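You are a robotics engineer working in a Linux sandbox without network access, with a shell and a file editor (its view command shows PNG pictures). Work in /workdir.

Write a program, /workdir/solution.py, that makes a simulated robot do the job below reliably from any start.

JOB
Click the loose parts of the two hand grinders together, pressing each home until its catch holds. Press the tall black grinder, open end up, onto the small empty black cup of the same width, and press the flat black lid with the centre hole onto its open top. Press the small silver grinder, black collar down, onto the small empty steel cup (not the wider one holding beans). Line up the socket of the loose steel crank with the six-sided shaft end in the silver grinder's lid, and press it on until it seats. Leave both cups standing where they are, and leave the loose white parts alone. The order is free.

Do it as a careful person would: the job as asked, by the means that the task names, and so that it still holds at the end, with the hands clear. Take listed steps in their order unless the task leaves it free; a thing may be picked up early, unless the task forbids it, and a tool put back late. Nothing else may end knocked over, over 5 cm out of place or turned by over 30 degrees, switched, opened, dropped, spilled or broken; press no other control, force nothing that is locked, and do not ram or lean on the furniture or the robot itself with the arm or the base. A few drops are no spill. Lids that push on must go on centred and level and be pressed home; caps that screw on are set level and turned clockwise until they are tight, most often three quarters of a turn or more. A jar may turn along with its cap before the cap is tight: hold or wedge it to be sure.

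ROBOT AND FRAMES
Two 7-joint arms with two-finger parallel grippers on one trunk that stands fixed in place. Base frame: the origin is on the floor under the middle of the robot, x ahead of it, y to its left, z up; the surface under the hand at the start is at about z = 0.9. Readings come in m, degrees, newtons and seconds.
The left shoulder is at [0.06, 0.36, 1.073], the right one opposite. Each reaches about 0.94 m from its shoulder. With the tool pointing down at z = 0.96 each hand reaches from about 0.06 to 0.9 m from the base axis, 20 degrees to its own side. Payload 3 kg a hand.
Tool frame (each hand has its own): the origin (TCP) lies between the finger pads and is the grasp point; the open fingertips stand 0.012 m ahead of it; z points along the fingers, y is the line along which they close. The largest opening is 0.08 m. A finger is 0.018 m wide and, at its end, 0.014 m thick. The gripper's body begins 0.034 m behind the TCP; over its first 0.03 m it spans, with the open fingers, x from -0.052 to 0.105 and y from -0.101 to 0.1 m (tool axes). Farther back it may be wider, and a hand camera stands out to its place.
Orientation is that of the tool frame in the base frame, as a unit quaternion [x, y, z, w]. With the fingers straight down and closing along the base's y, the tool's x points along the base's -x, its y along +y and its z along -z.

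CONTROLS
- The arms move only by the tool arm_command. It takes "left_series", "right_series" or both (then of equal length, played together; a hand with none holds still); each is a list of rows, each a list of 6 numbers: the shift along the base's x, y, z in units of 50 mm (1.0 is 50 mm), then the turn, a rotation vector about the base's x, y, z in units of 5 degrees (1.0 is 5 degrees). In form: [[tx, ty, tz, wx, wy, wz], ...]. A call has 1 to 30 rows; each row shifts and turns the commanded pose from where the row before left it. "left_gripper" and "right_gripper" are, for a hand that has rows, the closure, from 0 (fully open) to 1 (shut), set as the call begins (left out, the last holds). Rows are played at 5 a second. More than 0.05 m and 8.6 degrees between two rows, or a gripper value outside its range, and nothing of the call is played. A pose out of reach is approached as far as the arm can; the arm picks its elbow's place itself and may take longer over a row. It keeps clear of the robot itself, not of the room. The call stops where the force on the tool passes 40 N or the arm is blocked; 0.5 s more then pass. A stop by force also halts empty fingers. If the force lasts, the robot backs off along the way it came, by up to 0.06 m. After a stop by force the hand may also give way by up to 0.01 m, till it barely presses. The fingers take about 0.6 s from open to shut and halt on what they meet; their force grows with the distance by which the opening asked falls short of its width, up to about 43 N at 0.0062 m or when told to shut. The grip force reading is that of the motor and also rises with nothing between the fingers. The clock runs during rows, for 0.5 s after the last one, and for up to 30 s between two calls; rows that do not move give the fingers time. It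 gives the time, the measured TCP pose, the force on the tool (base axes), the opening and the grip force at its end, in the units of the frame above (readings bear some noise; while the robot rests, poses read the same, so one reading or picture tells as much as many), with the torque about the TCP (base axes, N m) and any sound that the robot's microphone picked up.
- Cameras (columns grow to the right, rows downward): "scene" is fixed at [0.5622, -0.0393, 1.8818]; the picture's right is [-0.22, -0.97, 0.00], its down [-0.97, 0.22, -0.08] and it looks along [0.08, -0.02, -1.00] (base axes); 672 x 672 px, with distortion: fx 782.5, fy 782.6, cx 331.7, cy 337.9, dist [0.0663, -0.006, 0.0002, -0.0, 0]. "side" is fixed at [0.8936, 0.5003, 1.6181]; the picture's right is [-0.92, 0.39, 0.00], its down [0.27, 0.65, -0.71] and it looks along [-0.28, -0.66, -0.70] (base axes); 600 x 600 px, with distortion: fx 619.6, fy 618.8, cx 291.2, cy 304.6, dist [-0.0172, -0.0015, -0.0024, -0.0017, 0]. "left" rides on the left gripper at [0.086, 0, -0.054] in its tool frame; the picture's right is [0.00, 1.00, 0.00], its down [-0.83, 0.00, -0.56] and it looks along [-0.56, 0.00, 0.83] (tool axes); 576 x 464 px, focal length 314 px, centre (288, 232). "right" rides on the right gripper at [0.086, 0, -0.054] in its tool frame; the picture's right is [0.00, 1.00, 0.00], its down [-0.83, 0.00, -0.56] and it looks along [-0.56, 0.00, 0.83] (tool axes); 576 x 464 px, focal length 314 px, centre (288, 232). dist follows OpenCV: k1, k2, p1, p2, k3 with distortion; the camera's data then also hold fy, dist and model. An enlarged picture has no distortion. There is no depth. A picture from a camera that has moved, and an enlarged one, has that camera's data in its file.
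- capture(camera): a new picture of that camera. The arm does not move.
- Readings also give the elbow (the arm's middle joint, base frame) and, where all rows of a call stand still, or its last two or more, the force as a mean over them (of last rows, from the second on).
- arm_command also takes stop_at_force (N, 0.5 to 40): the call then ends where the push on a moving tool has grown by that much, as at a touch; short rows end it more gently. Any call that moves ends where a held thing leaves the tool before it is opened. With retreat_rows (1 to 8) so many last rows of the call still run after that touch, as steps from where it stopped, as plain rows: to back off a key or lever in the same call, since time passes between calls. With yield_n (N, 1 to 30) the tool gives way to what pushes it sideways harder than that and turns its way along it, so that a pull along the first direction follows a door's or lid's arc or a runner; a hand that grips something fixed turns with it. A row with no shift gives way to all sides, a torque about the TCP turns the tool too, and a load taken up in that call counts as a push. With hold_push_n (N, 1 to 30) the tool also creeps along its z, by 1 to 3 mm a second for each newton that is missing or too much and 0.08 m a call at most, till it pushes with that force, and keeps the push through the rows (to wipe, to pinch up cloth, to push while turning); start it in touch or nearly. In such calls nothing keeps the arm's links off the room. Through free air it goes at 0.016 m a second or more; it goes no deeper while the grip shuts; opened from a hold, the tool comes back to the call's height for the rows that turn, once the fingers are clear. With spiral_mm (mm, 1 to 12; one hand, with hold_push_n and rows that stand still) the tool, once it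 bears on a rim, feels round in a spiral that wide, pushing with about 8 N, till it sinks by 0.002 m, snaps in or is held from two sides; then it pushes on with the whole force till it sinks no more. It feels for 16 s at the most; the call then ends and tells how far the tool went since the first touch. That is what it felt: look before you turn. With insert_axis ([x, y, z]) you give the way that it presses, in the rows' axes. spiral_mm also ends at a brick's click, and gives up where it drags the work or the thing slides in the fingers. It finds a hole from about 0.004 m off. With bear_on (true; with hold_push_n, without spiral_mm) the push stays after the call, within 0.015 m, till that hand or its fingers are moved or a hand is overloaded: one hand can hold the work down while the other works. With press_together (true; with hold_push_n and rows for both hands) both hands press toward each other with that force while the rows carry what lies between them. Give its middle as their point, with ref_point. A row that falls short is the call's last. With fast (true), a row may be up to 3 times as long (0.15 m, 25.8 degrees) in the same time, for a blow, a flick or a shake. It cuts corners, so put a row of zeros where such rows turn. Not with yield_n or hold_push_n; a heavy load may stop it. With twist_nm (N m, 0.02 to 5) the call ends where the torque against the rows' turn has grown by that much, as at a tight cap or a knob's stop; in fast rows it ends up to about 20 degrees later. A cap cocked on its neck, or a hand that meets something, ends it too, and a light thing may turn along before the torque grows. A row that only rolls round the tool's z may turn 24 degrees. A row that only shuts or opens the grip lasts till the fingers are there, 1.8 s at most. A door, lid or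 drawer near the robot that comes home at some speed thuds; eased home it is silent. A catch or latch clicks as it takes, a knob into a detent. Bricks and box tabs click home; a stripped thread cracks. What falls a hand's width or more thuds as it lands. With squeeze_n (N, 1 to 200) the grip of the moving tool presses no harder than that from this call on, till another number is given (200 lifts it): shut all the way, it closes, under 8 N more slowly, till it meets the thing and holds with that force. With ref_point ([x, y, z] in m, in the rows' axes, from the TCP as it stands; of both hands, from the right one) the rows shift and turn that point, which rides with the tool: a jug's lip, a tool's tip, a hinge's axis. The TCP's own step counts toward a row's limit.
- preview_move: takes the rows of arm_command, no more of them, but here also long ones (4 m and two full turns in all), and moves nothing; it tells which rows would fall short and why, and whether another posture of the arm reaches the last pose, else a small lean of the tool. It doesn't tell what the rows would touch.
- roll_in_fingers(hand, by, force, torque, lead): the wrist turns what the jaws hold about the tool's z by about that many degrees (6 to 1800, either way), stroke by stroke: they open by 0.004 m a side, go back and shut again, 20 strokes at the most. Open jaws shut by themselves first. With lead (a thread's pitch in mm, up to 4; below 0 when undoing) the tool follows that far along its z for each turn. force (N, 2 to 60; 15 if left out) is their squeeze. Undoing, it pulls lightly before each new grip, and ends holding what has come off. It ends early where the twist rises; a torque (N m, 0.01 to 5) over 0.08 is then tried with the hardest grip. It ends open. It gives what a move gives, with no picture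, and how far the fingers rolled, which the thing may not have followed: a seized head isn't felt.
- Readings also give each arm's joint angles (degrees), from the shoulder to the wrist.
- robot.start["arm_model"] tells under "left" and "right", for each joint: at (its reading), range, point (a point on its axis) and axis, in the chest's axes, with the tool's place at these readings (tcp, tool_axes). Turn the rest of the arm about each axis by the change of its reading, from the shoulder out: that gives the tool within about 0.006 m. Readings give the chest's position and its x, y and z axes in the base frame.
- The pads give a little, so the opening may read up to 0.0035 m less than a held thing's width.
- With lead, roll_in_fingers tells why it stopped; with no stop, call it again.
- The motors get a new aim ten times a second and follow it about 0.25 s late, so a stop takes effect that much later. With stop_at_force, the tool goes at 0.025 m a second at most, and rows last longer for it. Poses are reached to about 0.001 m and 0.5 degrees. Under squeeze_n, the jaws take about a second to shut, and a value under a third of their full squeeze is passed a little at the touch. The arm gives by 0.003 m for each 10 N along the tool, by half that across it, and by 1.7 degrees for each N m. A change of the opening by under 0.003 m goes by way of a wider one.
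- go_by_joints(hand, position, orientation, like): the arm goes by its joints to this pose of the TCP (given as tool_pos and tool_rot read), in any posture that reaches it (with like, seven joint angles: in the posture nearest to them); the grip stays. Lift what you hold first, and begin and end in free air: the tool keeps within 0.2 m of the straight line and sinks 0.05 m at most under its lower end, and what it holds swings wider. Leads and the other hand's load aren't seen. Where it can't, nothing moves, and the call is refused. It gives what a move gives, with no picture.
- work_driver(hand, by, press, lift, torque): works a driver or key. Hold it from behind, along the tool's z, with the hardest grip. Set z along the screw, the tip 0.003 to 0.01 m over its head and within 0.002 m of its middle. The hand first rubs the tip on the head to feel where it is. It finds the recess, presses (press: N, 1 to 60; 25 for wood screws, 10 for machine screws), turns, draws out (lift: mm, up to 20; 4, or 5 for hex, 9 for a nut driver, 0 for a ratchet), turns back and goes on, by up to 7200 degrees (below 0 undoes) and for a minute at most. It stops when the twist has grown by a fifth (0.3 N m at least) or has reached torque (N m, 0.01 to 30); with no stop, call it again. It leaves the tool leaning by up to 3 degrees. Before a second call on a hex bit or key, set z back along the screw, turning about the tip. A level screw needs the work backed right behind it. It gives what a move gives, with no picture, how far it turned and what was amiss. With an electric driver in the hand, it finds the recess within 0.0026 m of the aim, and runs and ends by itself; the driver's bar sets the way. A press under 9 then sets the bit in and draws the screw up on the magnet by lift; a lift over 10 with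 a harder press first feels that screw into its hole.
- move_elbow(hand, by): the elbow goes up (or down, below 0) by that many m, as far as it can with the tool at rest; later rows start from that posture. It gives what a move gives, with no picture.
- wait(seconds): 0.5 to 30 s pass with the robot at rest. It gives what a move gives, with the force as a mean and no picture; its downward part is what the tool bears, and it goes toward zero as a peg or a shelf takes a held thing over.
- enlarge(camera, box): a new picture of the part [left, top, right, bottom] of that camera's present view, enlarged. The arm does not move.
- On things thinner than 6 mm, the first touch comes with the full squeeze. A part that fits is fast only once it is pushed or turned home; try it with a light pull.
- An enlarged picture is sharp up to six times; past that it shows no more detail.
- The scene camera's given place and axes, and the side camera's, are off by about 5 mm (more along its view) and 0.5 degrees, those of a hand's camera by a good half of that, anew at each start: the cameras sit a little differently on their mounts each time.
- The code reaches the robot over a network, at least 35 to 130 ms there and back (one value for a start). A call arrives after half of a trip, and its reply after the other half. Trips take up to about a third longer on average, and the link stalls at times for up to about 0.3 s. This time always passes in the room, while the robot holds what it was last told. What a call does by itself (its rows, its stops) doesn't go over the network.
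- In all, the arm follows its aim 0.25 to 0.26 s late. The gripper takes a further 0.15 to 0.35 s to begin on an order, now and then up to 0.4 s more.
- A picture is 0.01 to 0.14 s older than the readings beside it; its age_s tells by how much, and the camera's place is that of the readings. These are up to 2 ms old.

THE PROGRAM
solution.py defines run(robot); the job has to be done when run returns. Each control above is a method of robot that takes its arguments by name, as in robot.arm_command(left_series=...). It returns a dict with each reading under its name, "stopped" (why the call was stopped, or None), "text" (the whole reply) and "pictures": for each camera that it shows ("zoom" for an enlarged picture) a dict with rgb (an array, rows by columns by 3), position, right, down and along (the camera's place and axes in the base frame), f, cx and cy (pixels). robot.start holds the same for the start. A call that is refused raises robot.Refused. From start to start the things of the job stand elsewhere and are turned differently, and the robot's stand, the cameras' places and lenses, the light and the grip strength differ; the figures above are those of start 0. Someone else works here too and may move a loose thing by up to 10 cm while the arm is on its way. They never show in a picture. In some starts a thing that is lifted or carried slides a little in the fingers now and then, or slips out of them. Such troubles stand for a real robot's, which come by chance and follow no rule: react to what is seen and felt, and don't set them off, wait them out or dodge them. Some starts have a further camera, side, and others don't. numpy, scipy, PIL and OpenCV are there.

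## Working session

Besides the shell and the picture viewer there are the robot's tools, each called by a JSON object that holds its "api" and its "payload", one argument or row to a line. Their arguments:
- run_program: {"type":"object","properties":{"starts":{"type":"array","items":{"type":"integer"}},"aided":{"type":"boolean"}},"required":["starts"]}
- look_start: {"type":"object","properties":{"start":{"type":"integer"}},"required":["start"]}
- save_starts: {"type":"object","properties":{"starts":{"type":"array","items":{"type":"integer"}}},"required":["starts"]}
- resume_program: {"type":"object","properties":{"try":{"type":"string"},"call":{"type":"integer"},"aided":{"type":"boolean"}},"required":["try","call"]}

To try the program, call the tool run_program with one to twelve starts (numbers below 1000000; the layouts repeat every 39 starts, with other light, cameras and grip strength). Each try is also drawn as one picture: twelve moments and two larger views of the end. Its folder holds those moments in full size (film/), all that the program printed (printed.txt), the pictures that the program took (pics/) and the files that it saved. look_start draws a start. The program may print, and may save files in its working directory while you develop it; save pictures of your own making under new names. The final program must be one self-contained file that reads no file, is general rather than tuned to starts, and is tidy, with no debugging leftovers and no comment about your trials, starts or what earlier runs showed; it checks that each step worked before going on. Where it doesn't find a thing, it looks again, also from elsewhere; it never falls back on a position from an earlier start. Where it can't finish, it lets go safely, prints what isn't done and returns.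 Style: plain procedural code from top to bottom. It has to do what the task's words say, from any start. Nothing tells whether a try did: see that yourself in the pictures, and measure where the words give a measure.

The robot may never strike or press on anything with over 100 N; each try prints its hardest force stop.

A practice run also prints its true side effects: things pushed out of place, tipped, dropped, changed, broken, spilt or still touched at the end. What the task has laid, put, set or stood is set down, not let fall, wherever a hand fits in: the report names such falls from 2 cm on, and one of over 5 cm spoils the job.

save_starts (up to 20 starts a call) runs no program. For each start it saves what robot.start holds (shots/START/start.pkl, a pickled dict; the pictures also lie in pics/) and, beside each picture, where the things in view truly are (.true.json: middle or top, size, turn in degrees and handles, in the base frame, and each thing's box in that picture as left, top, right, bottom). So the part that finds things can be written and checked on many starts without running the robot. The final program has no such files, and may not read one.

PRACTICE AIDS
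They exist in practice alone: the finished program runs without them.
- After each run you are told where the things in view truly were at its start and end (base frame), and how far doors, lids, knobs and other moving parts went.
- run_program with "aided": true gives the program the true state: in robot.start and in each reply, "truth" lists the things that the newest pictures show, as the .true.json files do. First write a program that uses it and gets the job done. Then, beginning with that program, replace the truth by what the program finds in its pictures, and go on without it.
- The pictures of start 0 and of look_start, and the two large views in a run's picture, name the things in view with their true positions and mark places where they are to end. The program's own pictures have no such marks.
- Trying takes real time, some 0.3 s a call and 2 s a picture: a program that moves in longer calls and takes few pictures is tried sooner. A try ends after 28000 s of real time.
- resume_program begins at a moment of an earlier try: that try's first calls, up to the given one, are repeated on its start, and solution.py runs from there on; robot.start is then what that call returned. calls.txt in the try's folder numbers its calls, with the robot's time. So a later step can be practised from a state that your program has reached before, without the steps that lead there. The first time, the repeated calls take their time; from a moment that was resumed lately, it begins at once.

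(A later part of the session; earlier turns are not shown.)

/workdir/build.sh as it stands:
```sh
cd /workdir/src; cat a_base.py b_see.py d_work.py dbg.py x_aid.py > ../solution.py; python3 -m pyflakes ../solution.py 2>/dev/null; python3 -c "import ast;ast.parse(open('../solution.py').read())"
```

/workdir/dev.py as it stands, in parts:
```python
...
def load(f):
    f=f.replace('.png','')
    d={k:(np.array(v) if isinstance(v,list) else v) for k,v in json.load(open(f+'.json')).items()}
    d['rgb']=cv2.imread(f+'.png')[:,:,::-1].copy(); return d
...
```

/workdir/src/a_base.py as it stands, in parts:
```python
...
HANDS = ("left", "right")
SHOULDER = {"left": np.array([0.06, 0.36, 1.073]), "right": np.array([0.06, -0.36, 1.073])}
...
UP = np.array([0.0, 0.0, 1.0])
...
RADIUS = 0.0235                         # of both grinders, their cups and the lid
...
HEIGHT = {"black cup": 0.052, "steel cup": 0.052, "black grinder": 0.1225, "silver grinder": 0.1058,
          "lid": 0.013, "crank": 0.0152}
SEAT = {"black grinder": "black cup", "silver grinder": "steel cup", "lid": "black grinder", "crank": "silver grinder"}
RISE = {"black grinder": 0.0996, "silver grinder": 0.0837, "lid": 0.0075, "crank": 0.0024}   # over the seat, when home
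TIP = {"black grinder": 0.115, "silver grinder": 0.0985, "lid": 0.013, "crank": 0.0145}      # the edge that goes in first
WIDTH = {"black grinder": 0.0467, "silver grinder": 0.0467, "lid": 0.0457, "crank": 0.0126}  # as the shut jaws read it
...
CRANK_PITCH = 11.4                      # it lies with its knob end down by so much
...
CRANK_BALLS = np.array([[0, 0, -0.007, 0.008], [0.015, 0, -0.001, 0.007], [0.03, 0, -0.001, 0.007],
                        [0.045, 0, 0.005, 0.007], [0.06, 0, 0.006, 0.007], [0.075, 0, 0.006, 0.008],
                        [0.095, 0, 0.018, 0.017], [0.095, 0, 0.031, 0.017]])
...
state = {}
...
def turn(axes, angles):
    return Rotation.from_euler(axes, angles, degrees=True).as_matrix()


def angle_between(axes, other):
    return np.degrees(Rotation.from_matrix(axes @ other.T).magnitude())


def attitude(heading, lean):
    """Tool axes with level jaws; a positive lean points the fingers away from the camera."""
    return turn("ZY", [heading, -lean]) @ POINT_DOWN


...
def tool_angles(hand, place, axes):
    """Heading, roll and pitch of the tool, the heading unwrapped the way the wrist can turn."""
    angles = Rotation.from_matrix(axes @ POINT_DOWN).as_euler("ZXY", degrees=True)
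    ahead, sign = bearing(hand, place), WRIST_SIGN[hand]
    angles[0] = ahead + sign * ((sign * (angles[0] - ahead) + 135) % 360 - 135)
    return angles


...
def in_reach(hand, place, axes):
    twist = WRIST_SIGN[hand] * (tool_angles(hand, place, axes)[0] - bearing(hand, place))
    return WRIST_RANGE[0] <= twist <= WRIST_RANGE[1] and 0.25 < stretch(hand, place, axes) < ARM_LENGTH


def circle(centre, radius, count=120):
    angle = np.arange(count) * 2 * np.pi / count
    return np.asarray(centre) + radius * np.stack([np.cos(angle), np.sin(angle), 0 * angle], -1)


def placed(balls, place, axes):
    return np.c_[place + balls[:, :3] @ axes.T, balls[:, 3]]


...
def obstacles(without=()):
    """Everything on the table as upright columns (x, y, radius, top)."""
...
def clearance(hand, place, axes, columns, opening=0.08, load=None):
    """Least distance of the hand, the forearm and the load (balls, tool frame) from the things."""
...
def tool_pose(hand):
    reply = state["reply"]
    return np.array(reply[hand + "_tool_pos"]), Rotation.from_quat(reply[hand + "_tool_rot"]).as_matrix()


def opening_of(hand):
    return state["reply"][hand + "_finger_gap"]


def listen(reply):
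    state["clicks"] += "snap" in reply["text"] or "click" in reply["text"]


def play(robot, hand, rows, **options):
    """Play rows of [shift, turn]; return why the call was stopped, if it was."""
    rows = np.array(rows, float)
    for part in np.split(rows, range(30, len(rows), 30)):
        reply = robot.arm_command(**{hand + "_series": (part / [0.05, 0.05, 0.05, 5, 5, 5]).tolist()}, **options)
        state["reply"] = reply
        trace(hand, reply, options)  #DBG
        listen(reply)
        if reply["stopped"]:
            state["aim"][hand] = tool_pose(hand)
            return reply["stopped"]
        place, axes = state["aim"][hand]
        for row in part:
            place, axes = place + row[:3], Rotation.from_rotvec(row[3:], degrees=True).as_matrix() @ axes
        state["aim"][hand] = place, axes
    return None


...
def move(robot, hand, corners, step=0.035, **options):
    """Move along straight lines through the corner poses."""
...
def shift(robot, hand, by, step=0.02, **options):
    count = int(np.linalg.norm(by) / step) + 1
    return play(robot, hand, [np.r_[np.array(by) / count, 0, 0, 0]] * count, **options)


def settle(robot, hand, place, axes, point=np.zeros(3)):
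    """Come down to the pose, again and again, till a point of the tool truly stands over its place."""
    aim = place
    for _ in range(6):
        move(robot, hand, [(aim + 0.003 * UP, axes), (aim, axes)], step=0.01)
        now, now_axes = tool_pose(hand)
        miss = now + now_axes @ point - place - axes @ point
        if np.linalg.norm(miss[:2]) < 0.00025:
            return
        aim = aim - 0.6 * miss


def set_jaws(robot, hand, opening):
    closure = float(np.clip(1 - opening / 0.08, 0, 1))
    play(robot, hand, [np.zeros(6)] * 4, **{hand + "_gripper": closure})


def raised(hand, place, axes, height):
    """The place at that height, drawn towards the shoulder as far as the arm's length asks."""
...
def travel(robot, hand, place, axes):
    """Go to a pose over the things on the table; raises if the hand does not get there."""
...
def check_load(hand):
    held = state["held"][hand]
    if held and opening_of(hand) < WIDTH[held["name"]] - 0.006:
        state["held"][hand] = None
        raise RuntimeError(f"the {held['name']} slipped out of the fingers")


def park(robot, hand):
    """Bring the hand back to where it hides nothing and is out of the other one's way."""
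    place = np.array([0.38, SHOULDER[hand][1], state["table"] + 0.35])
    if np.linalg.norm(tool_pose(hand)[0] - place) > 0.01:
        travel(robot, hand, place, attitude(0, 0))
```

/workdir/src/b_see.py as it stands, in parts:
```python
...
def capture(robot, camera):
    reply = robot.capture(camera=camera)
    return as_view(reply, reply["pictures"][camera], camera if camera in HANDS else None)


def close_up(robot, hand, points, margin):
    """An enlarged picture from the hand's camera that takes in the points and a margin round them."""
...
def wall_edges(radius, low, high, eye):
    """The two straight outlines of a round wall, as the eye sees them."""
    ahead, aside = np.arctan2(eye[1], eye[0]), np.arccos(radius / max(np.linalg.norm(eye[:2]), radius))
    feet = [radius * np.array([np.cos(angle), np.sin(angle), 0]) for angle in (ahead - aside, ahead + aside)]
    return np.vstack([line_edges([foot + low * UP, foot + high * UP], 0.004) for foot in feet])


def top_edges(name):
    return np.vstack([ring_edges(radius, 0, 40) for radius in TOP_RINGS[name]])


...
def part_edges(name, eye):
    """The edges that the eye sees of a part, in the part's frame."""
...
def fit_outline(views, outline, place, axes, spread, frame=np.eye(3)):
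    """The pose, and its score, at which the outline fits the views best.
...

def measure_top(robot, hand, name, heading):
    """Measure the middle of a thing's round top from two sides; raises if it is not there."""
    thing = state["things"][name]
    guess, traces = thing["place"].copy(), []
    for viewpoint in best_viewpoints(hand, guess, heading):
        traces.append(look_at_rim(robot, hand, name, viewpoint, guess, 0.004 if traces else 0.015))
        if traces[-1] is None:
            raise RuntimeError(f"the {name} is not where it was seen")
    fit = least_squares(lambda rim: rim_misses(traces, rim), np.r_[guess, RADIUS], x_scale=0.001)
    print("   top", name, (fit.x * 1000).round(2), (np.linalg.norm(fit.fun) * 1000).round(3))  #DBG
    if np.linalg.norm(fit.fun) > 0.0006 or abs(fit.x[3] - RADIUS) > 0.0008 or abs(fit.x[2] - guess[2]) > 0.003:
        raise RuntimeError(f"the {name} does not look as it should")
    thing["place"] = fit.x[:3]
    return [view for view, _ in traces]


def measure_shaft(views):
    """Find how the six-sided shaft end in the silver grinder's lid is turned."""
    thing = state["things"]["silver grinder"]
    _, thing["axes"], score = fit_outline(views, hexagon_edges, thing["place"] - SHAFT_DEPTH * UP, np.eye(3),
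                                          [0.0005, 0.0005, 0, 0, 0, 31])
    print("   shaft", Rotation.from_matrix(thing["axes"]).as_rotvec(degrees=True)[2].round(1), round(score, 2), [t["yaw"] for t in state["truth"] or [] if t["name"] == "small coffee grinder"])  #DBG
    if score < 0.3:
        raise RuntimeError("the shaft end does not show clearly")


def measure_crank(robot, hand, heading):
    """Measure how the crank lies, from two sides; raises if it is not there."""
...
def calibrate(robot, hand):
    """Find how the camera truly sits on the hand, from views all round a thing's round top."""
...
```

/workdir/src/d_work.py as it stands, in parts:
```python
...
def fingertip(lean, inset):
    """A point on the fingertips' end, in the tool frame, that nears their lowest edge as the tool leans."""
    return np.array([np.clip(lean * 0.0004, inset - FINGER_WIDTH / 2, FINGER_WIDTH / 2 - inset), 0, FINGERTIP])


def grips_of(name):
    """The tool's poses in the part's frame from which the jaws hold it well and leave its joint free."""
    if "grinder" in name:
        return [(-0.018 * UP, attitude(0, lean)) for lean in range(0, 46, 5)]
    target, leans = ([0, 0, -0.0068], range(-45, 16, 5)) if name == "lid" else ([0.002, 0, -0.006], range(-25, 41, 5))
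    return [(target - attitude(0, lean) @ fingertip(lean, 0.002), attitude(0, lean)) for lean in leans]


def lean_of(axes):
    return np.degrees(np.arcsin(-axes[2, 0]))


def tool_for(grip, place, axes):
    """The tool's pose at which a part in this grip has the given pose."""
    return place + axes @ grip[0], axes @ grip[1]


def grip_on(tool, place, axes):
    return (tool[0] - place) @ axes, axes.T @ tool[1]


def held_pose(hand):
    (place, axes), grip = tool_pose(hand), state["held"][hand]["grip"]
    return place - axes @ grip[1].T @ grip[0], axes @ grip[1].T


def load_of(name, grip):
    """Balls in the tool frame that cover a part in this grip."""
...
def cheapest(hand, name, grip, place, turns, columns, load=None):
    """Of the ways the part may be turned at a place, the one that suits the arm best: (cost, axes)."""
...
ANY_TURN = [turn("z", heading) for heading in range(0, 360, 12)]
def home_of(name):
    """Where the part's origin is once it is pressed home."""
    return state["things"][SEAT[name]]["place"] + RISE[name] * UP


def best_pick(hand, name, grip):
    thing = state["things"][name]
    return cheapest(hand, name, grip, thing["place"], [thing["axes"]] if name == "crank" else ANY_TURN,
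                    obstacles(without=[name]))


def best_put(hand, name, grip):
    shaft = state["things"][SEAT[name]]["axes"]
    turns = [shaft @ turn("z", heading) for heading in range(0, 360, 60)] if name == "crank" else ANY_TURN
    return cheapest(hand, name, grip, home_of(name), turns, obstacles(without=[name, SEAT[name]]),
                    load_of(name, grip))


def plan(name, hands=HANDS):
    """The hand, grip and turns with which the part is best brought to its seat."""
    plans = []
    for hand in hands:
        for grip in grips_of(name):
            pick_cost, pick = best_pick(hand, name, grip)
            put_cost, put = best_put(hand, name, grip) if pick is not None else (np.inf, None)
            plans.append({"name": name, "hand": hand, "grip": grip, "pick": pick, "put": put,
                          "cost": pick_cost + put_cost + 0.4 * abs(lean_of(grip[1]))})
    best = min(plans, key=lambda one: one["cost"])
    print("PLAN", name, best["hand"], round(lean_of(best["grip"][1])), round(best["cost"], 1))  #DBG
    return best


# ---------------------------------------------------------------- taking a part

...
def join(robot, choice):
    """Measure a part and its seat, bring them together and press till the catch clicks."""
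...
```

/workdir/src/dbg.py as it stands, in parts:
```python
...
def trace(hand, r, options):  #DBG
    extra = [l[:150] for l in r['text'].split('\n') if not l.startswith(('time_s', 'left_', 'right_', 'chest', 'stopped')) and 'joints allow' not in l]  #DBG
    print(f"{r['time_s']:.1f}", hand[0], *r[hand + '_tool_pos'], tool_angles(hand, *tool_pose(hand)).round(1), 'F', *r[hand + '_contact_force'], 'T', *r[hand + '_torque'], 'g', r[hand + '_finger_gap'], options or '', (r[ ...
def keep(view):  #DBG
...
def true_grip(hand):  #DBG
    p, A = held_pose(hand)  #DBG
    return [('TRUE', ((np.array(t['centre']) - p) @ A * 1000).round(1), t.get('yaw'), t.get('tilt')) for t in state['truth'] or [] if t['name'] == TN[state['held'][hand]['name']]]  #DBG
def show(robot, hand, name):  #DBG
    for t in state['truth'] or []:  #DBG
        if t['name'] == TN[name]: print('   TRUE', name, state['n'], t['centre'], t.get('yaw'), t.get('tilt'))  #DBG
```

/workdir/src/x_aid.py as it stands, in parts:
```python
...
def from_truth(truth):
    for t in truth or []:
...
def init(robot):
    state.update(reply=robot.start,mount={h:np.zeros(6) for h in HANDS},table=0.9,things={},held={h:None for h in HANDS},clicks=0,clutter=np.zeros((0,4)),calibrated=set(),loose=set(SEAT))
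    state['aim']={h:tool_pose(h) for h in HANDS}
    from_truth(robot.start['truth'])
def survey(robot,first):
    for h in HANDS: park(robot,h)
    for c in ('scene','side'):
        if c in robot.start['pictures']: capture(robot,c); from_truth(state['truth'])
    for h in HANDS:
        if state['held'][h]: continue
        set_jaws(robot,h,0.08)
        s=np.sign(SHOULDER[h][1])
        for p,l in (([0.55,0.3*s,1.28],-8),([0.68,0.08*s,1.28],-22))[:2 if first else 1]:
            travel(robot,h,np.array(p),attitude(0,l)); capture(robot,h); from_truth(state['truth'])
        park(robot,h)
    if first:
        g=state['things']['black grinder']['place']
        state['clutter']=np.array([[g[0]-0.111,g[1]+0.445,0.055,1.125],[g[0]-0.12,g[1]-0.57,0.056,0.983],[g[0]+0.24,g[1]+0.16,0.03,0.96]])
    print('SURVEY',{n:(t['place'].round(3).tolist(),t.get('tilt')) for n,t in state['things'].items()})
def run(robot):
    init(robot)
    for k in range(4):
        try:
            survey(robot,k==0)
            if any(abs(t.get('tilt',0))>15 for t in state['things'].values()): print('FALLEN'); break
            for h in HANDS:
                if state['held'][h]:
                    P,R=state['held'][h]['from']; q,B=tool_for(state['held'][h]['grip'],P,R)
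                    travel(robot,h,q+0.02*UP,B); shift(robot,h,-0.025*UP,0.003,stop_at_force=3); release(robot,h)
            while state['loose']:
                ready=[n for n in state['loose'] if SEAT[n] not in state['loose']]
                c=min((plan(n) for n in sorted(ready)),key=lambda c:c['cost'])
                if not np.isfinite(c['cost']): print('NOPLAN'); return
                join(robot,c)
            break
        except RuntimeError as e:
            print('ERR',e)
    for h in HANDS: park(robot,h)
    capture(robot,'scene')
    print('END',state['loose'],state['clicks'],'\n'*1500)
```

```bash
cd /workdir; python3 - <<'EOF'
s=open('src/dbg.py').read()
s=s.replace("(r['stopped'] or '')[:130]","(r['stopped'] or '')[:330]").replace("'g', r[hand + '_finger_gap'],","'g', r[hand + '_finger_gap'], 'e', ((tool_pose(hand)[0] - state['aim'][hand][0]) * 1000).round(1),")
open('src/dbg.py','w').write(s)
s=open('src/a_base.py').read()
s=s.replace('''        trace(hand, reply, options)  #DBG
        listen(reply)
        if reply["stopped"]:
            state["aim"][hand] = tool_pose(hand)
            return reply["stopped"]
        place, axes = state["aim"][hand]
        for row in part:
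            place, axes = place + row[:3], Rotation.from_rotvec(row[3:], degrees=True).as_matrix() @ axes
        state["aim"][hand] = place, axes
''','''        listen(reply)
        place, axes = state["aim"][hand]
        for row in part:
            place, axes = place + row[:3], Rotation.from_rotvec(row[3:], degrees=True).as_matrix() @ axes
        state["aim"][hand] = tool_pose(hand) if reply["stopped"] else (place, axes)
        trace(hand, reply, options)  #DBG
        if reply["stopped"]:
            return reply["stopped"]
''')
s=s.replace('"crank": 0.0024}','"crank": 0.004}')
s=s.replace('''    place = np.array([0.38, SHOULDER[hand][1], state["table"] + 0.35])
    if np.linalg.norm(tool_pose(hand)[0] - place) > 0.01:
        travel(robot, hand, place, attitude(0, 0))
''','''    place, held = np.array([0.38, SHOULDER[hand][1], state["table"] + 0.35]), state["held"][hand]
    if np.linalg.norm(tool_pose(hand)[0] - place) > 0.01:
        travel(robot, hand, place, held["grip"][1] if held else attitude(0, 0))
''')
open('src/a_base.py','w').write(s)

s=open('src/b_see.py').read()
s=s.replace('''    thing["place"] = fit.x[:3]
    return [view''','''    state["tables"].append(fit.x[2] - standing_height(name))
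    state["table"] = np.median(state["tables"])
    thing["place"] = np.r_[fit.x[:2], state["table"] + standing_height(name)]
    return [view''')
s=s.replace('''def measure_top(''','''def standing_height(name):
    """How high over the table a thing's origin is, be it loose or home on its seat."""
    return standing_height(SEAT[name]) + RISE[name] if name in SEAT.keys() - state["loose"] else HEIGHT[name]


def measure_top(''')
open('src/b_see.py','w').write(s)

s=open('src/d_work.py').read()
s=s.replace('for lean in range(0, 46, 5)]','for lean in range(0, 36, 5)]').replace('[0.002, 0, -0.006]','[0.002, 0, -0.0055]')
a=s.index('# ---------------------------------------------------------------- taking a part')
s=s[:a]+'''def next_choice():
    """The plan for the part to go next: first the grinders, in the order that hinders least."""
    grinders = sorted(name for name in state["loose"] if "grinder" in name)
    choices = [plan(name) for name in grinders or sorted(state["loose"], reverse=True)[:1]]
    if len(choices) == 2:
        for choice, other in zip(choices, grinders[::-1]):
            thing = state["things"][choice["name"]]
            place, thing["place"] = thing["place"], home_of(choice["name"])
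            choice["cost"] += min(plan(other)["cost"], 1000)
            thing["place"] = place
    choice = min(choices, key=lambda one: one["cost"])
    if not np.isfinite(choice["cost"]):
        raise RuntimeError(f"no grip on the {choice['name']} is in reach")
    return choice


# ---------------------------------------------------------------- taking a part

def look_again(robot, hand, name):
    """Follow a thing that is a little off its known place, and say if it was; raises if it is gone."""
    thing = state["things"][name]
    if name == "crank":
        view = close_up(robot, hand, placed(CRANK_BALLS[:6], thing["place"], thing["axes"])[:, :3], 0.02)
        outline, spread = lambda eye: part_edges(name, eye), [0.01, 0.01, 0, 0, 0, 6]
    else:
        view = close_up(robot, hand, [thing["place"], thing["place"] - 0.015 * UP], RADIUS + 0.012)
        outline, spread = lambda eye: np.vstack([top_edges(name), wall_edges(RADIUS, -0.012, 0, eye)]), [0.012, 0.012, 0, 0, 0, 0]
    place, axes, score = fit_outline([view], outline, thing["place"], thing["axes"], spread)
    print("   again", name, view["id"], ((place - thing["place"]) * 1000).round(2), round(angle_between(axes, thing["axes"]), 1), round(score, 2))  #DBG
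    if score < 0.2:
        raise RuntimeError(f"the {name} is no longer where it was")
    moved = np.linalg.norm(place - thing["place"]) > 0.0015 or angle_between(axes, thing["axes"]) > 2
    if moved:
        thing["place"], thing["axes"] = place, axes
    if name == "silver grinder" and name not in state["loose"] and (moved or not thing.get("shaft known")):
        measure_shaft([view])
        return True
    return moved


def take(robot, choice):
    """Grip the part as planned and lift it."""
    name, hand, thing = choice["name"], choice["hand"], state["things"][choice["name"]]
    place, axes = tool_for(choice["grip"], thing["place"], choice["pick"])
    travel(robot, hand, place + 0.045 * UP, axes)
    set_jaws(robot, hand, WIDTH[name] + 0.02)
    if look_again(robot, hand, name):
        raise RuntimeError(f"the {name} has moved")
    if move(robot, hand, [(place + 0.003 * UP, axes)], stop_at_force=6):
        raise RuntimeError(f"the fingers met something on their way to the {name}")
    settle(robot, hand, place, axes, within=0.0005)
    set_jaws(robot, hand, 0)
    if abs(opening_of(hand) - WIDTH[name]) > 0.003:
        set_jaws(robot, hand, WIDTH[name] + 0.02)
        raise RuntimeError(f"the jaws did not close on the {name}")
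    place, axes = grip_on(tool_pose(hand), thing["place"], choice["pick"])
    grip = place * [1, 0, 1], attitude(0, lean_of(axes))
    state["held"][hand] = {"name": name, "grip": grip, "balls": load_of(name, grip),
                           "from": (thing["place"], choice["pick"])}
    del state["things"][name]
    shift(robot, hand, 0.03 * UP, step=0.01)
    check_load(hand)
    check_grip(robot, hand)  #DBG


def fetch(robot, choice):
    """Measure a part and its seat, and take the part up."""
    name, hand = choice["name"], choice["hand"]
    park(robot, HANDS[hand == "left"])
    set_jaws(robot, hand, 0.08)
    if hand not in state["calibrated"]:
        calibrate(robot, hand)
    heading = tool_angles(hand, *tool_for(choice["grip"], state["things"][name]["place"], choice["pick"]))[0]
    views = measure_top(robot, hand, SEAT[name], heading)
    if name == "crank":
        measure_shaft(views)
        measure_crank(robot, hand, heading)
    else:
        measure_top(robot, hand, name, heading)
    choice = plan(name, [hand])
    if not np.isfinite(choice["cost"]):
        raise RuntimeError(f"no grip on the {name} is in reach")
    take(robot, choice)


def check_grip(robot, hand):
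    """See how the part sits in the fingers; if it has slid, take its new grip and return True."""
    held = state["held"][hand]
    name, (place, axes), tool = held["name"], held_pose(hand), tool_pose(hand)
    view = close_up(robot, hand, placed(held["balls"], *tool)[:6 if name == "crank" else None, :3], 0.03)
    new_place, new_axes, score = fit_outline([view], lambda eye: part_edges(name, eye), place, axes,
                                             [0.008, 0.0005, 0.008, 0.3, 10, 0.3], tool[1])
    slide = new_place - TIP[name] * new_axes[:, 2] - place + TIP[name] * axes[:, 2]
    print("   grip", name, view["id"], "tip", (slide @ axes * 1000).round(2), "turn", Rotation.from_matrix(axes.T @ new_axes).as_rotvec(degrees=True).round(1), round(score, 2), true_grip(hand))  #DBG
    if np.linalg.norm(slide) < 0.003 and angle_between(axes, new_axes) < 3:
        return False
    print("SLID")  #DBG
    held["grip"] = grip_on(tool, new_place, new_axes)
    held["balls"] = load_of(name, held["grip"])
    return True


# ---------------------------------------------------------------- making a joint

def bring(robot, hand):
    """Carry the part over its seat and check both once more; return how the part is to be turned."""
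    held = state["held"][hand]
    name = held["name"]
    for _ in range(4):
        _, axes = best_put(hand, name, held["grip"])
        if axes is None:
            break
        place, tool_axes = tool_for(held["grip"], home_of(name), axes)
        aside = -0.04 * max(0, tool_axes[2, 0]) * tool_axes[:, 0] * [1, 1, 0]
        travel(robot, hand, place + aside + (TIP[name] - RISE[name] + 0.03) * UP, tool_axes)
        if not check_grip(robot, hand) and not look_again(robot, hand, SEAT[name]):
            return axes
    put_down(robot, hand)
    raise RuntimeError(f"the {name} cannot be brought to its seat in this grip")


def height_left(hand):
    """How far the held part still is above its home."""
    return held_pose(hand)[0][2] - home_of(state["held"][hand]["name"])[2]


def feel_in(robot, hand, axes):
    """Lower the part into its seat; where it lands on the rim, lift it and try a little to the side."""
    held = state["held"][hand]
    name, grip = held["name"], held["grip"]
    way = TIP[name] - RISE[name]
    tip = (-TIP[name] * UP - grip[0]) @ grip[1]
    for aside in [np.zeros(3), *circle([0, 0, 0], 0.0007, 6), *circle([0, 0, 0], 0.0014, 9)]:
        settle(robot, hand, *tool_for(grip, home_of(name) + aside + (way + 0.0025) * UP, axes), point=tip)
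        touched = shift(robot, hand, -(way + 0.009) * UP, step=0.0012, stop_at_force=4)
        check_load(hand)
        print("FEEL", name, (aside * 1000).round(1), ((held_pose(hand)[0] - TIP[name] * held_pose(hand)[1][:, 2] + TIP[name] * UP - home_of(name)) * 1000).round(1))  #DBG
        if not touched:
            raise RuntimeError(f"the {name} found no seat under it")
        if height_left(hand) < 0.58 * way:
            return
    put_down(robot, hand)
    raise RuntimeError(f"the {name} did not find its way in")


def press(robot, hand, clicks, forces, way):
    """Press straight down, harder each time, till more than so many clicks have been heard."""
    for force in forces:
        shift(robot, hand, -(way + 0.0006 * force) * UP, step=0.002, stop_at_force=force)
        print("PRESS", force, (tool_pose(hand)[0] * 1000).round(1), state["clicks"] - clicks)  #DBG
        if state["clicks"] > clicks:
            return True
    return False


def release(robot, hand):
    """Open the jaws, note where the part stays, and rise clear of it."""
    name, (place, axes) = state["held"][hand]["name"], held_pose(hand)
    state["things"][name] = {"place": place, "axes": axes if name == "crank" else np.eye(3)}
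    state["held"][hand] = None
    set_jaws(robot, hand, WIDTH[name] + 0.02)
    shift(robot, hand, (0.04 if "grinder" in name else 0.02) * UP)


def put_down(robot, hand):
    """Set the held part back where it was taken from."""
    held = state["held"][hand]
    place, axes = tool_for(held["grip"], *held["from"])
    travel(robot, hand, place + 0.012 * UP, axes)
    shift(robot, hand, -0.02 * UP, step=0.0015, stop_at_force=2.5)
    release(robot, hand)


def press_with_fingertips(robot, hand, name, clicks):
    """Push a part that is already in its seat the rest of the way, with shut fingers on its middle."""
    axes = state["aim"][hand][1]
    place = state["things"][name]["place"] - axes @ fingertip(lean_of(axes), 0)
    set_jaws(robot, hand, 0)
    settle(robot, hand, place + 0.006 * UP, axes, within=0.0005)
    home = press(robot, hand, clicks, (12, 20, 30), 0.012)
    print("HOME", name, ((tool_pose(hand)[0] + axes @ fingertip(lean_of(axes), 0) - home_of(name)) * 1000).round(1), home)  #DBG
    shift(robot, hand, 0.03 * UP)
    return home


def fit_in(robot, hand):
    """Bring the held part to its seat and press it in till its catch clicks."""
    name = state["held"][hand]["name"]
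    axes = bring(robot, hand)
    clicks = state["clicks"]
    feel_in(robot, hand, axes)
    home = press(robot, hand, clicks, (12, 20, 30) if "grinder" in name else (8,), 0.008)
    print("LEFT", name, round(height_left(hand) * 1000, 1), home)  #DBG
    release(robot, hand)
    capture(robot, hand); show(robot, hand, name)  #DBG
    if not home:
        home = press_with_fingertips(robot, hand, name, clicks)
        capture(robot, hand); show(robot, hand, name)  #DBG
    state["things"][name]["place"][2] = home_of(name)[2]
    state["loose"].remove(name)
    if not home:
        print(f"the {name} did not click")
'''
open('src/d_work.py','w').write(s)
s=open('src/a_base.py').read()
s=s.replace('point=np.zeros(3)):','point=np.zeros(3), within=0.00025):').replace('< 0.00025:\n            return','< within:\n            return')
open('src/a_base.py','w').write(s)
s=open('src/b_see.py').read()
s=s.replace('''        raise RuntimeError("the shaft end does not show clearly")
''','''        raise RuntimeError("the shaft end does not show clearly")
    thing["shaft known"] = True
''')
open('src/b_see.py','w').write(s)
s=open('src/x_aid.py').read()
s=s.replace("loose=set(SEAT))","loose=set(SEAT),tables=[])")
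s=s.replace('''        for p,l in (([0.55,0.3*s,1.28],-8),([0.68,0.08*s,1.28],-22))[:2 if first else 1]:
            travel(robot,h,np.array(p),attitude(0,l))''','''        for p,l,hd in (([0.5,0.36*s,1.27],0,-15*s),([0.6,0.1*s,1.24],-12,0))[:2 if first else 1]:
            travel(robot,h,raised(h,p,attitude(hd,l),0),attitude(hd,l))''')
a=s.index('def run(')
s=s[:a]+'''def run(robot):
    init(robot)
    for k in range(6):
        try:
            survey(robot,k==0)
            if any(abs(t.get('tilt',0))>15 for t in state['things'].values()): print('FALLEN'); break
            while state['loose']:
                if not any(state['held'].values()): fetch(robot,next_choice())
                fit_in(robot,'left' if state['held']['left'] else 'right')
            break
        except RuntimeError as e:
            print('ERR',e)
    for h in HANDS: park(robot,h)
    capture(robot,'scene')
    print('END',state['loose'],state['clicks'],' '*3000)
'''
open('src/x_aid.py','w').write(s)
EOF
sh build.sh
cat > plantest.py <<'EOF'
from dv import *
import time
exec(open('src/x_aid.py').read())
def setup(k):
    state.update(mount={h:np.zeros(6) for h in HANDS},table=0.9,things={},held={h:None for h in HANDS},loose=set(SEAT))
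    for f in glob.glob(f'shots/{k}/**/*.true.json',recursive=True):
        t=json.load(open(f)); from_truth(t if isinstance(t,list) else t.get('things'))
    T=state['things']
    g=T['black grinder']['place'] if 'black grinder' in T else T['silver grinder']['place']+[0.02,0.26,0]
    for n,o in (('black grinder',(0,0)),('silver grinder',(-.02,-.26)),('lid',(-.04,.27)),('crank',(-.15,-.188))):
        T.setdefault(n,{'place':np.array([g[0]+o[0],g[1]+o[1],0.9+HEIGHT[n]]),'axes':turn('ZY',[90,11.4]) if n=='crank' else np.eye(3)})
    state['clutter']=np.array([[g[0]-0.111,g[1]+0.445,0.055,1.125],[g[0]-0.12,g[1]-0.57,0.056,0.983],[g[0]+0.24,g[1]+0.16,0.03,0.96]])
    return len(T)==6
if __name__=='__main__':
  for k in range(20):
    if not setup(k): print(k,'missing'); continue
    out=[]; t=time.time()
    try:
        while state['loose']:
            c=next_choice(); n=c['name']; out.append(f"{n[:6]} {c['hand'][0]} {lean_of(c['grip'][1]):.0f} ({c['cost']:.0f})")
            state['things'][n]={'place':home_of(n),'axes':np.eye(3) if n!='crank' else c['put']}; state['loose'].remove(n)
    except RuntimeError as e: out.append(str(e))
    print(k,' | '.join(out),round(time.time()-t))
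EOF
python3 plantest.py
```

```text
0 black  r 25 (13) | silver r 5 (2) | lid l -0 (0) | crank r 10 (7) 1
1 black  l 30 (15) | silver r 5 (2) | lid l -20 (17) | crank r -0 (2) 1
2 black  l 35 (32) | silver r 30 (13) | lid l -30 (31) | crank r 30 (17) 1
3 black  l 15 (7) | silver r -0 (0) | lid l 15 (9) | crank r -0 (2) 1
4 black  l 15 (21) | silver r 35 (14) | lid l 5 (3) | crank r 30 (19) 1
5 black  l 10 (8) | silver r 10 (4) | lid l 15 (6) | crank r 15 (8) 1
6 black  l 5 (4) | silver r -0 (2) | lid l -0 (0) | crank r -0 (3) 1
7 black  l 30 (14) | silver r 5 (2) | lid l 5 (2) | crank r -5 (5) 1
8 black  l 10 (7) | silver r 5 (2) | lid l 10 (5) | crank r 10 (6) 1
9 black  r 20 (10) | silver r -0 (0) | lid l 10 (4) | crank r -0 (3) 1
10 black  l 30 (14) | silver r 5 (2) | lid l -0 (0) | crank r -5 (5) 1
11 black  l 35 (16) | silver r -0 (0) | lid l -30 (27) | no grip on the crank is in reach 1
12 black  l 5 (6) | silver r 5 (3) | lid l -5 (3) | crank r 10 (6) 1
13 black  l 25 (11) | silver r -0 (0) | lid l -30 (17) | crank r -0 (3) 1
14 black  r -0 (25) | silver r 35 (24) | lid l -0 (0) | crank r 35 (32) 1
15 black  l 35 (24) | silver r -0 (0) | lid l -35 (44) | crank r -0 (3) 1
16 black  l 15 (7) | silver r -0 (0) | lid l 5 (7) | crank r -15 (8) 1
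17 black  l 15 (13) | silver r 15 (6) | lid l -10 (4) | crank r 15 (10) 1
18 black  l 5 (2) | silver r -0 (0) | lid l -0 (0) | crank r -10 (35) 1
19 black  r 20 (8) | silver r -0 (0) | lid l -10 (4) | crank r -0 (2) 1
```

```bash
cd /workdir; python3 - <<'EOF'
from plantest import *
for k in (11,18,14):
    setup(k); print(k,{n:t['place'].round(3).tolist() for n,t in state['things'].items()})
    for stage in range(2):
        for g in grips_of('crank')[::2]:
            t=state['things']['crank']; q,B=tool_for(g,t['place'],t['axes'])
            print(round(lean_of(g[1])),[ (h[0],in_reach(h,q,B),round(clearance(h,q,B,obstacles(['crank']),0.033)*1000)) for h in HANDS[1:]],round(best_put('right','crank',g)[0]if stage else 0,0),end='; ')
        print()
        for n in ('black grinder','silver grinder','lid'): state['things'][n]['place']=home_of(n)
EOF
ls shots/11/pics
```

```text
11 {'black cup': [0.884, 0.183, 0.952], 'black grinder': [0.76, -0.04, 1.022], 'steel cup': [0.615, -0.284, 0.952], 'silver grinder': [0.74, -0.3, 1.007], 'crank': [0.61, -0.228, 0.915], 'lid': [0.72, 0.23, 0.913]}
-25 [('r', np.True_, 23)] 0; -15 [('r', np.True_, 23)] 0; -5 [('r', np.True_, 25)] 0; 5 [('r', np.True_, 19)] 0; 15 [('r', np.True_, 7)] 0; 25 [('r', np.True_, 4)] 0; 35 [('r', np.True_, -2)] 0; 
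-25 [('r', np.True_, -21)] 0.0; -15 [('r', np.True_, -21)] 0.0; -5 [('r', np.True_, -21)] 0.0; 5 [('r', np.True_, -17)] 0.0; 15 [('r', np.True_, -17)] 0.0; 25 [('r', np.True_, -36)] 0.0; 35 [('r', np.True_, -44)] 0.0; 
18 {'black cup': [0.57, 0.106, 0.952], 'black grinder': [0.71, 0.01, 1.022], 'steel cup': [0.617, -0.219, 0.952], 'silver grinder': [0.69, -0.25, 1.007], 'lid': [0.67, 0.28, 0.913], 'crank': [0.56, -0.178, 0.915]}
-25 [('r', np.True_, 19)] 0; -15 [('r', np.True_, 18)] 0; -5 [('r', np.True_, 15)] 0; 5 [('r', np.True_, 10)] 0; 15 [('r', np.True_, 4)] 0; 25 [('r', np.True_, -3)] 0; 35 [('r', np.True_, -8)] 0; 
-25 [('r', np.True_, 13)] 0.0; -15 [('r', np.True_, 14)] 0.0; -5 [('r', np.True_, 12)] 0.0; 5 [('r', np.True_, 5)] 0.0; 15 [('r', np.True_, -10)] 0.0; 25 [('r', np.True_, -22)] 0.0; 35 [('r', np.True_, -28)] 0.0; 
14 {'black cup': [0.585, -0.051, 0.952], 'black grinder': [0.71, -0.04, 1.022], 'steel cup': [0.915, -0.173, 0.952], 'silver grinder': [0.69, -0.3, 1.007], 'crank': [0.56, -0.228, 0.915], 'lid': [0.67, 0.23, 0.913]}
-25 [('r', np.True_, 23)] 0; -15 [('r', np.True_, 33)] 0; -5 [('r', np.True_, 41)] 0; 5 [('r', np.True_, 48)] 0; 15 [('r', np.True_, 39)] 0; 25 [('r', np.True_, 25)] 0; 35 [('r', np.True_, 13)] 0; 
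-25 [('r', np.True_, -5)] inf; -15 [('r', np.True_, 31)] inf; -5 [('r', np.True_, 41)] inf; 5 [('r', np.True_, 49)] inf; 15 [('r', np.True_, 51)] inf; 25 [('r', np.True_, 43)] inf; 35 [('r', np.True_, 24)] 13.0; 
000_left.json
000_left.png
000_left.true.json
000_right.json
000_right.png
000_right.true.json
000_scene.json
000_scene.png
000_scene.true.json
000_side.json
000_side.png
000_side.true.json
```

```bash
cd /workdir; python3 - <<'EOF'
s=open('src/d_work.py').read()
a=s.index('def plan('); b=s.index('# ---------------------------------------------------------------- taking a part')
s=s[:a]+'''def best_rest(hand, name, grip, place):
    turns = [axes @ turn("y", CRANK_PITCH) for axes in ANY_TURN] if name == "crank" else ANY_TURN
    return cheapest(hand, name, grip, place, turns, obstacles(without=[name]), load_of(name, grip))


def plan(name, hands=HANDS, aside=None):
    """The hand, grip and turns with which the part is best brought to its seat, or to a place aside."""
    plans = []
    for hand in hands:
        for grip in grips_of(name):
            cost, pick = best_pick(hand, name, grip)
            if pick is not None:
                put_cost, put = best_put(hand, name, grip) if aside is None else best_rest(hand, name, grip, aside)
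                plans.append({"name": name, "hand": hand, "grip": grip, "pick": pick, "put": put, "aside": aside,
                              "cost": cost + put_cost + 0.4 * abs(lean_of(grip[1]))})
    return min((one for one in plans if one["put"] is not None), key=lambda one: one["cost"], default=None)


def cost_after(choice):
    """What the choice and the cheapest way to finish after it cost together."""
    name, things, loose = choice["name"], state["things"], state["loose"]
    place = home_of(name) if choice["aside"] is None else choice["aside"]
    state["things"] = {**things, name: {"place": place, "axes": choice["put"]}}
    state["loose"] = loose - {name} if choice["aside"] is None else loose
    early_crank = 20 * (name == "crank" and bool(state["loose"]))
    cost = choice["cost"] + early_crank + best_choice()[0]
    state["things"], state["loose"] = things, loose
    return cost


def best_choice():
    """The cost of the cheapest order for the loose parts, and the plan for the first of them."""
    choices = [plan(name) for name in sorted(state["loose"]) if SEAT[name] not in state["loose"]]
    costs = [(cost_after(choice), choice) for choice in choices if choice]
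    return min(costs, key=lambda one: one[0], default=(1000 * len(state["loose"]), None))


def free_places(name):
    """Places with room round them for the part to stand, on the table between the things; the best first."""
    ground, columns = np.array(state["ground"]), obstacles(without=[name])
    spots = np.random.default_rng(0).dirichlet(np.full(len(ground), 0.4), 600) @ ground
    room = (np.linalg.norm(spots[:, None] - columns[:, :2], axis=2) - columns[:, 2]).min(1)
    worth = np.minimum(room, 0.12) - 0.1 * np.linalg.norm(spots - home_of(name)[:2], axis=1)
    places = []
    for spot in spots[np.argsort(-worth)]:
        if all(np.linalg.norm(spot - place[:2]) > 0.08 for place in places):
            places.append(np.r_[spot, state["table"] + HEIGHT[name]])
    return places


def next_choice():
    """The plan for the next move: a part to its seat or, where it would be hemmed in, to a free place."""
    costs = [best_choice()]
    if costs[0][0] > 150:
        choices = [plan(name, aside=place) for name in sorted(state["loose"]) for place in free_places(name)[:2]]
        costs += [(cost_after(choice) + 50, choice) for choice in choices if choice]
    cost, choice = min(costs, key=lambda one: one[0])
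    if not choice:
        raise RuntimeError("no loose part can be reached")
    print("PLAN", choice["name"], choice["hand"], round(lean_of(choice["grip"][1])), round(choice["cost"]), round(cost), choice["aside"])  #DBG
    return choice


'''+s[b:]
s=s.replace('''    views = measure_top(robot, hand, SEAT[name], heading)
    if name == "crank":
        measure_shaft(views)
        measure_crank(robot, hand, heading)
    else:
        measure_top(robot, hand, name, heading)
    choice = plan(name, [hand])
    if not np.isfinite(choice["cost"]):
''','''    if choice["aside"] is None:
        views = measure_top(robot, hand, SEAT[name], heading)
        if name == "crank":
            measure_shaft(views)
    if name == "crank":
        measure_crank(robot, hand, heading)
    else:
        measure_top(robot, hand, name, heading)
    choice = plan(name, [hand], choice["aside"])
    if not choice:
''')
s=s.replace('''    state["held"][hand] = {"name": name, "grip": grip, "balls": load_of(name, grip),
                           "from": (thing["place"], choice["pick"])}''','''    state["held"][hand] = {"name": name, "grip": grip, "balls": load_of(name, grip), "aside": choice["aside"]}''')
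a=s.index('def put_down('); b=s.index('def press_with_fingertips')
s=s[:a]+'''def put_down(robot, hand):
    """Set the held part down on a free place of the table."""
    held = state["held"][hand]
    name = held["name"]
    for place in [held["aside"]] * (held["aside"] is not None) + free_places(name):
        _, axes = best_rest(hand, name, held["grip"], place)
        if axes is not None:
            break
    else:
        raise RuntimeError(f"there is no free place for the {name}")
    for _ in range(3):
        travel(robot, hand, *tool_for(held["grip"], place + 0.015 * UP, axes))
        if not check_grip(robot, hand):
            break
    shift(robot, hand, -0.025 * UP, step=0.0015, stop_at_force=2.5)
    release(robot, hand)


'''+s[b:]
open('src/d_work.py','w').write(s)
s=open('src/x_aid.py').read()
s=s.replace("    if first:\n","    if first:\n        state['ground']=[t['place'][:2] for t in state['things'].values()]\n")
s=s.replace('''                fit_in(robot,'left' if state['held']['left'] else 'right')
''','''                h='left' if state['held']['left'] else 'right'
                (fit_in if state['held'][h]['aside'] is None else put_down)(robot,h)
''')
open('src/x_aid.py','w').write(s)
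s=open('plantest.py').read()
s=s.replace("    return len(T)==6","    state['ground']=[t['place'][:2] for t in T.values()]\n    return len(T)==6")
s=s.replace("            state['things'][n]=","            if c['aside'] is not None: state['things'][n]={'place':c['aside'],'axes':c['put']}; out.append('ASIDE %s'%c['aside'].round(2)); continue\n            state['things'][n]=")
open('plantest.py','w').write(s)
EOF
sh build.sh; python3 plantest.py
```

```text
0 black  r 25 (10) | lid l -0 (0) | silver r 5 (2) | crank r 10 (7) 3
1 black  l 30 (13) | silver r 5 (2) | lid l -20 (17) | crank r -0 (2) 4
2 black  l 35 (20) | silver r 30 (13) | lid l -30 (31) | crank r 30 (17) 3
3 black  l 15 (7) | silver r -0 (0) | lid l 15 (9) | crank r -0 (2) 3
4 black  l 15 (7) | lid l 5 (3) | silver r 35 (14) | crank r 30 (19) 3
5 black  l 10 (4) | lid l 15 (6) | silver r 10 (4) | crank r 15 (8) 3
6 black  l 5 (2) | lid l -0 (0) | silver r -0 (2) | crank r -0 (3) 4
7 black  l 30 (12) | lid l 5 (2) | silver r 5 (2) | crank r -5 (5) 3
8 black  l 10 (5) | lid l 10 (5) | silver r 5 (2) | crank r 10 (6) 3
9 black  r 20 (10) | lid l 10 (4) | silver r -0 (0) | crank r -0 (3) 3
10 black  l 30 (12) | lid l -0 (0) | silver r 5 (2) | crank r -5 (5) 3
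11 crank r -0 (2) | ASIDE [ 0.68 -0.16  0.92] | black  l 35 (15) | lid l -30 (27) | silver r -0 (0) | crank r -0 (0) 17
12 black  l 5 (2) | lid l -5 (3) | silver r 5 (3) | crank r 10 (6) 4
13 black  l 25 (10) | lid l -30 (17) | silver r -0 (0) | crank r -0 (3) 3
14 black  r -0 (1) | lid l -0 (0) | silver r 35 (24) | crank r 35 (32) 4
15 black  l 35 (24) | lid l -35 (44) | silver r -0 (0) | crank r -0 (3) 3
16 black  l 15 (7) | lid l 5 (7) | silver r -0 (0) | crank r -15 (8) 4
17 black  l 15 (7) | lid l -10 (4) | silver r 15 (6) | crank r 15 (10) 4
18 black  l 5 (2) | lid l -0 (0) | silver r -0 (0) | crank r -10 (35) 4
19 black  r 20 (8) | lid l -10 (4) | silver r -0 (0) | crank r -0 (2) 4
```

{"api": "run_program", "payload": {
  "starts": [1,2,11,14],
  "aided": true
}}

```text
start 1: the program ran to its end; ended at 310 s after 222 calls; force stops 1, the hardest at 40 N; side effects: tall grinder cup tipped; tall grinder cup was pushed out of place; picture: runs/010_start1/film.png
truly, at the start (base frame, m): tall grinder catch cup middle [0.67, 0.304, 0.926], turned -69.0 degrees; tall coffee grinder middle [0.81, 0.01, 0.973], turned 90.0 degrees; small grinder catch cup middle [0.698, -0.343, 0.926], turned 19.0 degrees; small grinder hex drive middle [0.79, -0.25, 0.998], turned 90.0 degrees; small grinder lid middle [0.79, -0.25, 1.0], turned 90.0 degrees; small grinder crank handle middle [0.66, -0.131, 0.902], turned 90.0 degrees; small coffee grinder middle [0.79, -0.25, 0.961], turned 90.0 degrees; small grinder crank knob middle [0.66, -0.08, 0.923], turned to -0.0 degrees (shut 0.0, open 360.0); plunger middle [0.699, 0.455, 1.023], turned 110.0 degrees; tall grinder shaft middle [0.81, 0.01, 0.957], turned to -0.0 degrees (shut 0.0, open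 360.0); tall grinder lid middle [0.77, 0.28, 0.906], turned 90.0 degrees; tall grinder ring burr middle [0.81, 0.01, 0.918], turned 90.0 degrees; tall grinder cone burr middle [0.81, 0.01, 0.918], turned 90.0 degrees; coffee press middle [0.69, 0.48, 0.986], turned 110.0 degrees; glass succulent planter middle [0.69, -0.56, 0.942], turned 90.0 degrees
truly, at the end (base frame, m): tall grinder catch cup middle [0.585, 0.214, 0.923], turned 42.0 degrees; tall coffee grinder middle [0.636, 0.156, 0.923], turned -138.0 degrees; small grinder catch cup middle [0.698, -0.343, 0.926], turned 19.0 degrees; small grinder hex drive middle [0.79, -0.25, 0.998], turned 90.0 degrees; plunger middle [0.699, 0.455, 1.023], turned 110.0 degrees; tall grinder cone burr middle [0.6, 0.197, 0.923], turned -138.0 degrees; tall grinder ring burr middle [0.6, 0.197, 0.923], turned -138.0 degrees; coffee press middle [0.69, 0.48, 0.986], turned 110.0 degrees
truly, parts that move: small grinder crank knob turns from 0 (shut) to 360 (open) degrees: -0 at the start, -0 to -0 on the way, -0 at the end; tall grinder shaft turns from 0 (shut) to 360 (open) degrees: -0 at the start, -0 to -0 on the way, -0 at the end; kitchen scale tare button slides from 0 (shut) to 2 (open) mm: -0 at the start, -0 to -0 on the way, -0 at the end

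start 2: the program ran to its end; ended at 393 s after 243 calls; force stops 0; side effects: tall grinder cup tipped; tall grinder cup was pushed out of place; picture: runs/010_start2/film.png
truly, at the start (base frame, m): tall grinder catch cup middle [0.894, 0.157, 0.926], turned -88.0 degrees; tall coffee grinder middle [0.76, 0.06, 0.973], turned 90.0 degrees; small grinder catch cup middle [0.881, -0.245, 0.926], turned -164.0 degrees; small grinder hex drive middle [0.74, -0.2, 0.998], turned 90.0 degrees; small grinder lid middle [0.74, -0.2, 1.0], turned 90.0 degrees; tall grinder shaft middle [0.76, 0.06, 0.957], turned to -0.0 degrees (shut 0.0, open 360.0); small grinder crank knob middle [0.61, -0.03, 0.923], turned to -0.0 degrees (shut 0.0, open 360.0); small coffee grinder middle [0.74, -0.2, 0.961], turned 90.0 degrees; plunger middle [0.649, 0.505, 1.023], turned 110.0 degrees; small grinder crank handle middle [0.61, -0.081, 0.902], turned 90.0 degrees; tall grinder lid middle [0.72, 0.33, 0.906], turned 90.0 degrees; glass succulent planter middle [0.64, -0.51, 0.942], turned 90.0 degrees
truly, at the end (base frame, m): tall grinder catch cup middle [0.875, 0.115, 0.924], turned -35.0 degrees; tall coffee grinder middle [0.816, 0.037, 0.973], turned 90.0 degrees; small grinder catch cup middle [0.881, -0.245, 0.926], turned -164.0 degrees; small grinder hex drive middle [0.74, -0.2, 0.998], turned 90.0 degrees; plunger middle [0.649, 0.505, 1.023], turned 110.0 degrees; coffee press middle [0.64, 0.53, 0.986], turned 110.0 degrees; glass succulent planter middle [0.64, -0.51, 0.942], turned 90.0 degrees
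truly, parts that move: tall grinder shaft turns from 0 (shut) to 360 (open) degrees: -0 at the start, -0 to -0 on the way, -0 at the end; small grinder crank knob turns from 0 (shut) to 360 (open) degrees: -0 at the start, -0 to -0 on the way, -0 at the end; kitchen scale tare button slides from 0 (shut) to 2 (open) mm: -0 at the start, -0 to -0 on the way, -0 at the end

start 11: the program ran to its end; ended at 471 s after 303 calls; force stops 1, the hardest at 48 N; side effects: grinder crank tipped; tall grinder cup tipped; tall grinder tipped; tall grinder cup was pushed out of place; tall grinder is still touched; picture: runs/010_start11/film.png
truly, at the start (base frame, m): tall grinder catch cup middle [0.884, 0.183, 0.926], turned -16.0 degrees; tall coffee grinder middle [0.76, -0.04, 0.973], turned 90.0 degrees; small grinder catch cup middle [0.615, -0.284, 0.926], turned -78.0 degrees; small grinder lid middle [0.74, -0.3, 1.0], turned 90.0 degrees; small coffee grinder middle [0.74, -0.3, 0.961], turned 90.0 degrees; plunger middle [0.649, 0.405, 1.023], turned 110.0 degrees; small grinder crank handle middle [0.61, -0.181, 0.902], turned 90.0 degrees; small grinder crank knob middle [0.61, -0.13, 0.923], turned to -0.0 degrees (shut 0.0, open 360.0); glass succulent planter middle [0.64, -0.61, 0.942], turned 90.0 degrees; coffee press middle [0.64, 0.43, 0.986], turned 110.0 degrees; tall grinder lid middle [0.72, 0.23, 0.906], turned 90.0 degrees
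truly, at the end (base frame, m): tall grinder catch cup middle [0.303, 0.355, 1.186], turned -6.0 degrees; tall coffee grinder middle [0.37, 0.36, 1.242], turned 102.0 degrees; small grinder catch cup middle [0.615, -0.284, 0.926], turned -78.0 degrees; plunger middle [0.649, 0.405, 1.023], turned 110.0 degrees; coffee press middle [0.64, 0.43, 0.986], turned 110.0 degrees; small grinder lid middle [0.74, -0.3, 1.0], turned 90.0 degrees
truly, parts that move: small grinder crank knob turns from 0 (shut) to 360 (open) degrees: -0 at the start, -12.2 to 0.1 on the way, -12.1 at the end; tall grinder shaft turns from 0 (shut) to 360 (open) degrees: -0 at the start, -0 to -0 on the way, 0 at the end; kitchen scale tare button slides from 0 (shut) to 2 (open) mm: -0 at the start, -0 to -0 on the way, -0 at the end

start 14: the program ran to its end; ended at 613 s after 365 calls; force stops 0; side effects: none; picture: runs/010_start14/film.png
truly, at the start (base frame, m): tall grinder catch cup middle [0.585, -0.051, 0.926], turned -86.0 degrees; tall coffee grinder middle [0.71, -0.04, 0.973], turned 90.0 degrees; small grinder catch cup middle [0.915, -0.173, 0.926], turned 168.0 degrees; small grinder hex drive middle [0.69, -0.3, 0.998], turned 90.0 degrees; small grinder lid middle [0.69, -0.3, 1.0], turned 90.0 degrees; small coffee grinder middle [0.69, -0.3, 0.961], turned 90.0 degrees; small grinder crank handle middle [0.56, -0.181, 0.902], turned 90.0 degrees; small grinder crank knob middle [0.56, -0.13, 0.923], turned to -0.0 degrees (shut 0.0, open 360.0); tall grinder shaft middle [0.71, -0.04, 0.957], turned to -0.0 degrees (shut 0.0, open 360.0); plunger middle [0.599, 0.405, 1.023], turned 110.0 degrees; tall grinder lid middle [0.67, 0.23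, 0.906], turned 90.0 degrees; glass succulent planter middle [0.59, -0.61, 0.942], turned 90.0 degrees; coffee press middle [0.59, 0.43, 0.986], turned 110.0 degrees
truly, at the end (base frame, m): tall grinder catch cup middle [0.583, -0.054, 0.926], turned -91.0 degrees; tall coffee grinder middle [0.583, -0.054, 1.002], turned 98.0 degrees; small grinder catch cup middle [0.915, -0.173, 0.926], turned 168.0 degrees; small grinder hex drive middle [0.915, -0.173, 1.027], turned 102.0 degrees; plunger middle [0.599, 0.405, 1.023], turned 110.0 degrees; coffee press middle [0.59, 0.43, 0.986], turned 110.0 degrees; tall grinder lid middle [0.583, -0.054, 1.053], turned 62.0 degrees
truly, parts that move: small grinder crank knob turns from 0 (shut) to 360 (open) degrees: -0 at the start, -31.6 to -0 on the way, -31.6 at the end; tall grinder shaft turns from 0 (shut) to 360 (open) degrees: -0 at the start, -0 to -0 on the way, 0 at the end; tall grinder burr spring slides from 0 (shut) to 2 (open) mm: 0 at the start, 0 to 0 on the way, 0 at the end; kitchen scale tare button slides from 0 (shut) to 2 (open) mm: -0 at the start, -0 to -0 on the way, -0 at the end
```

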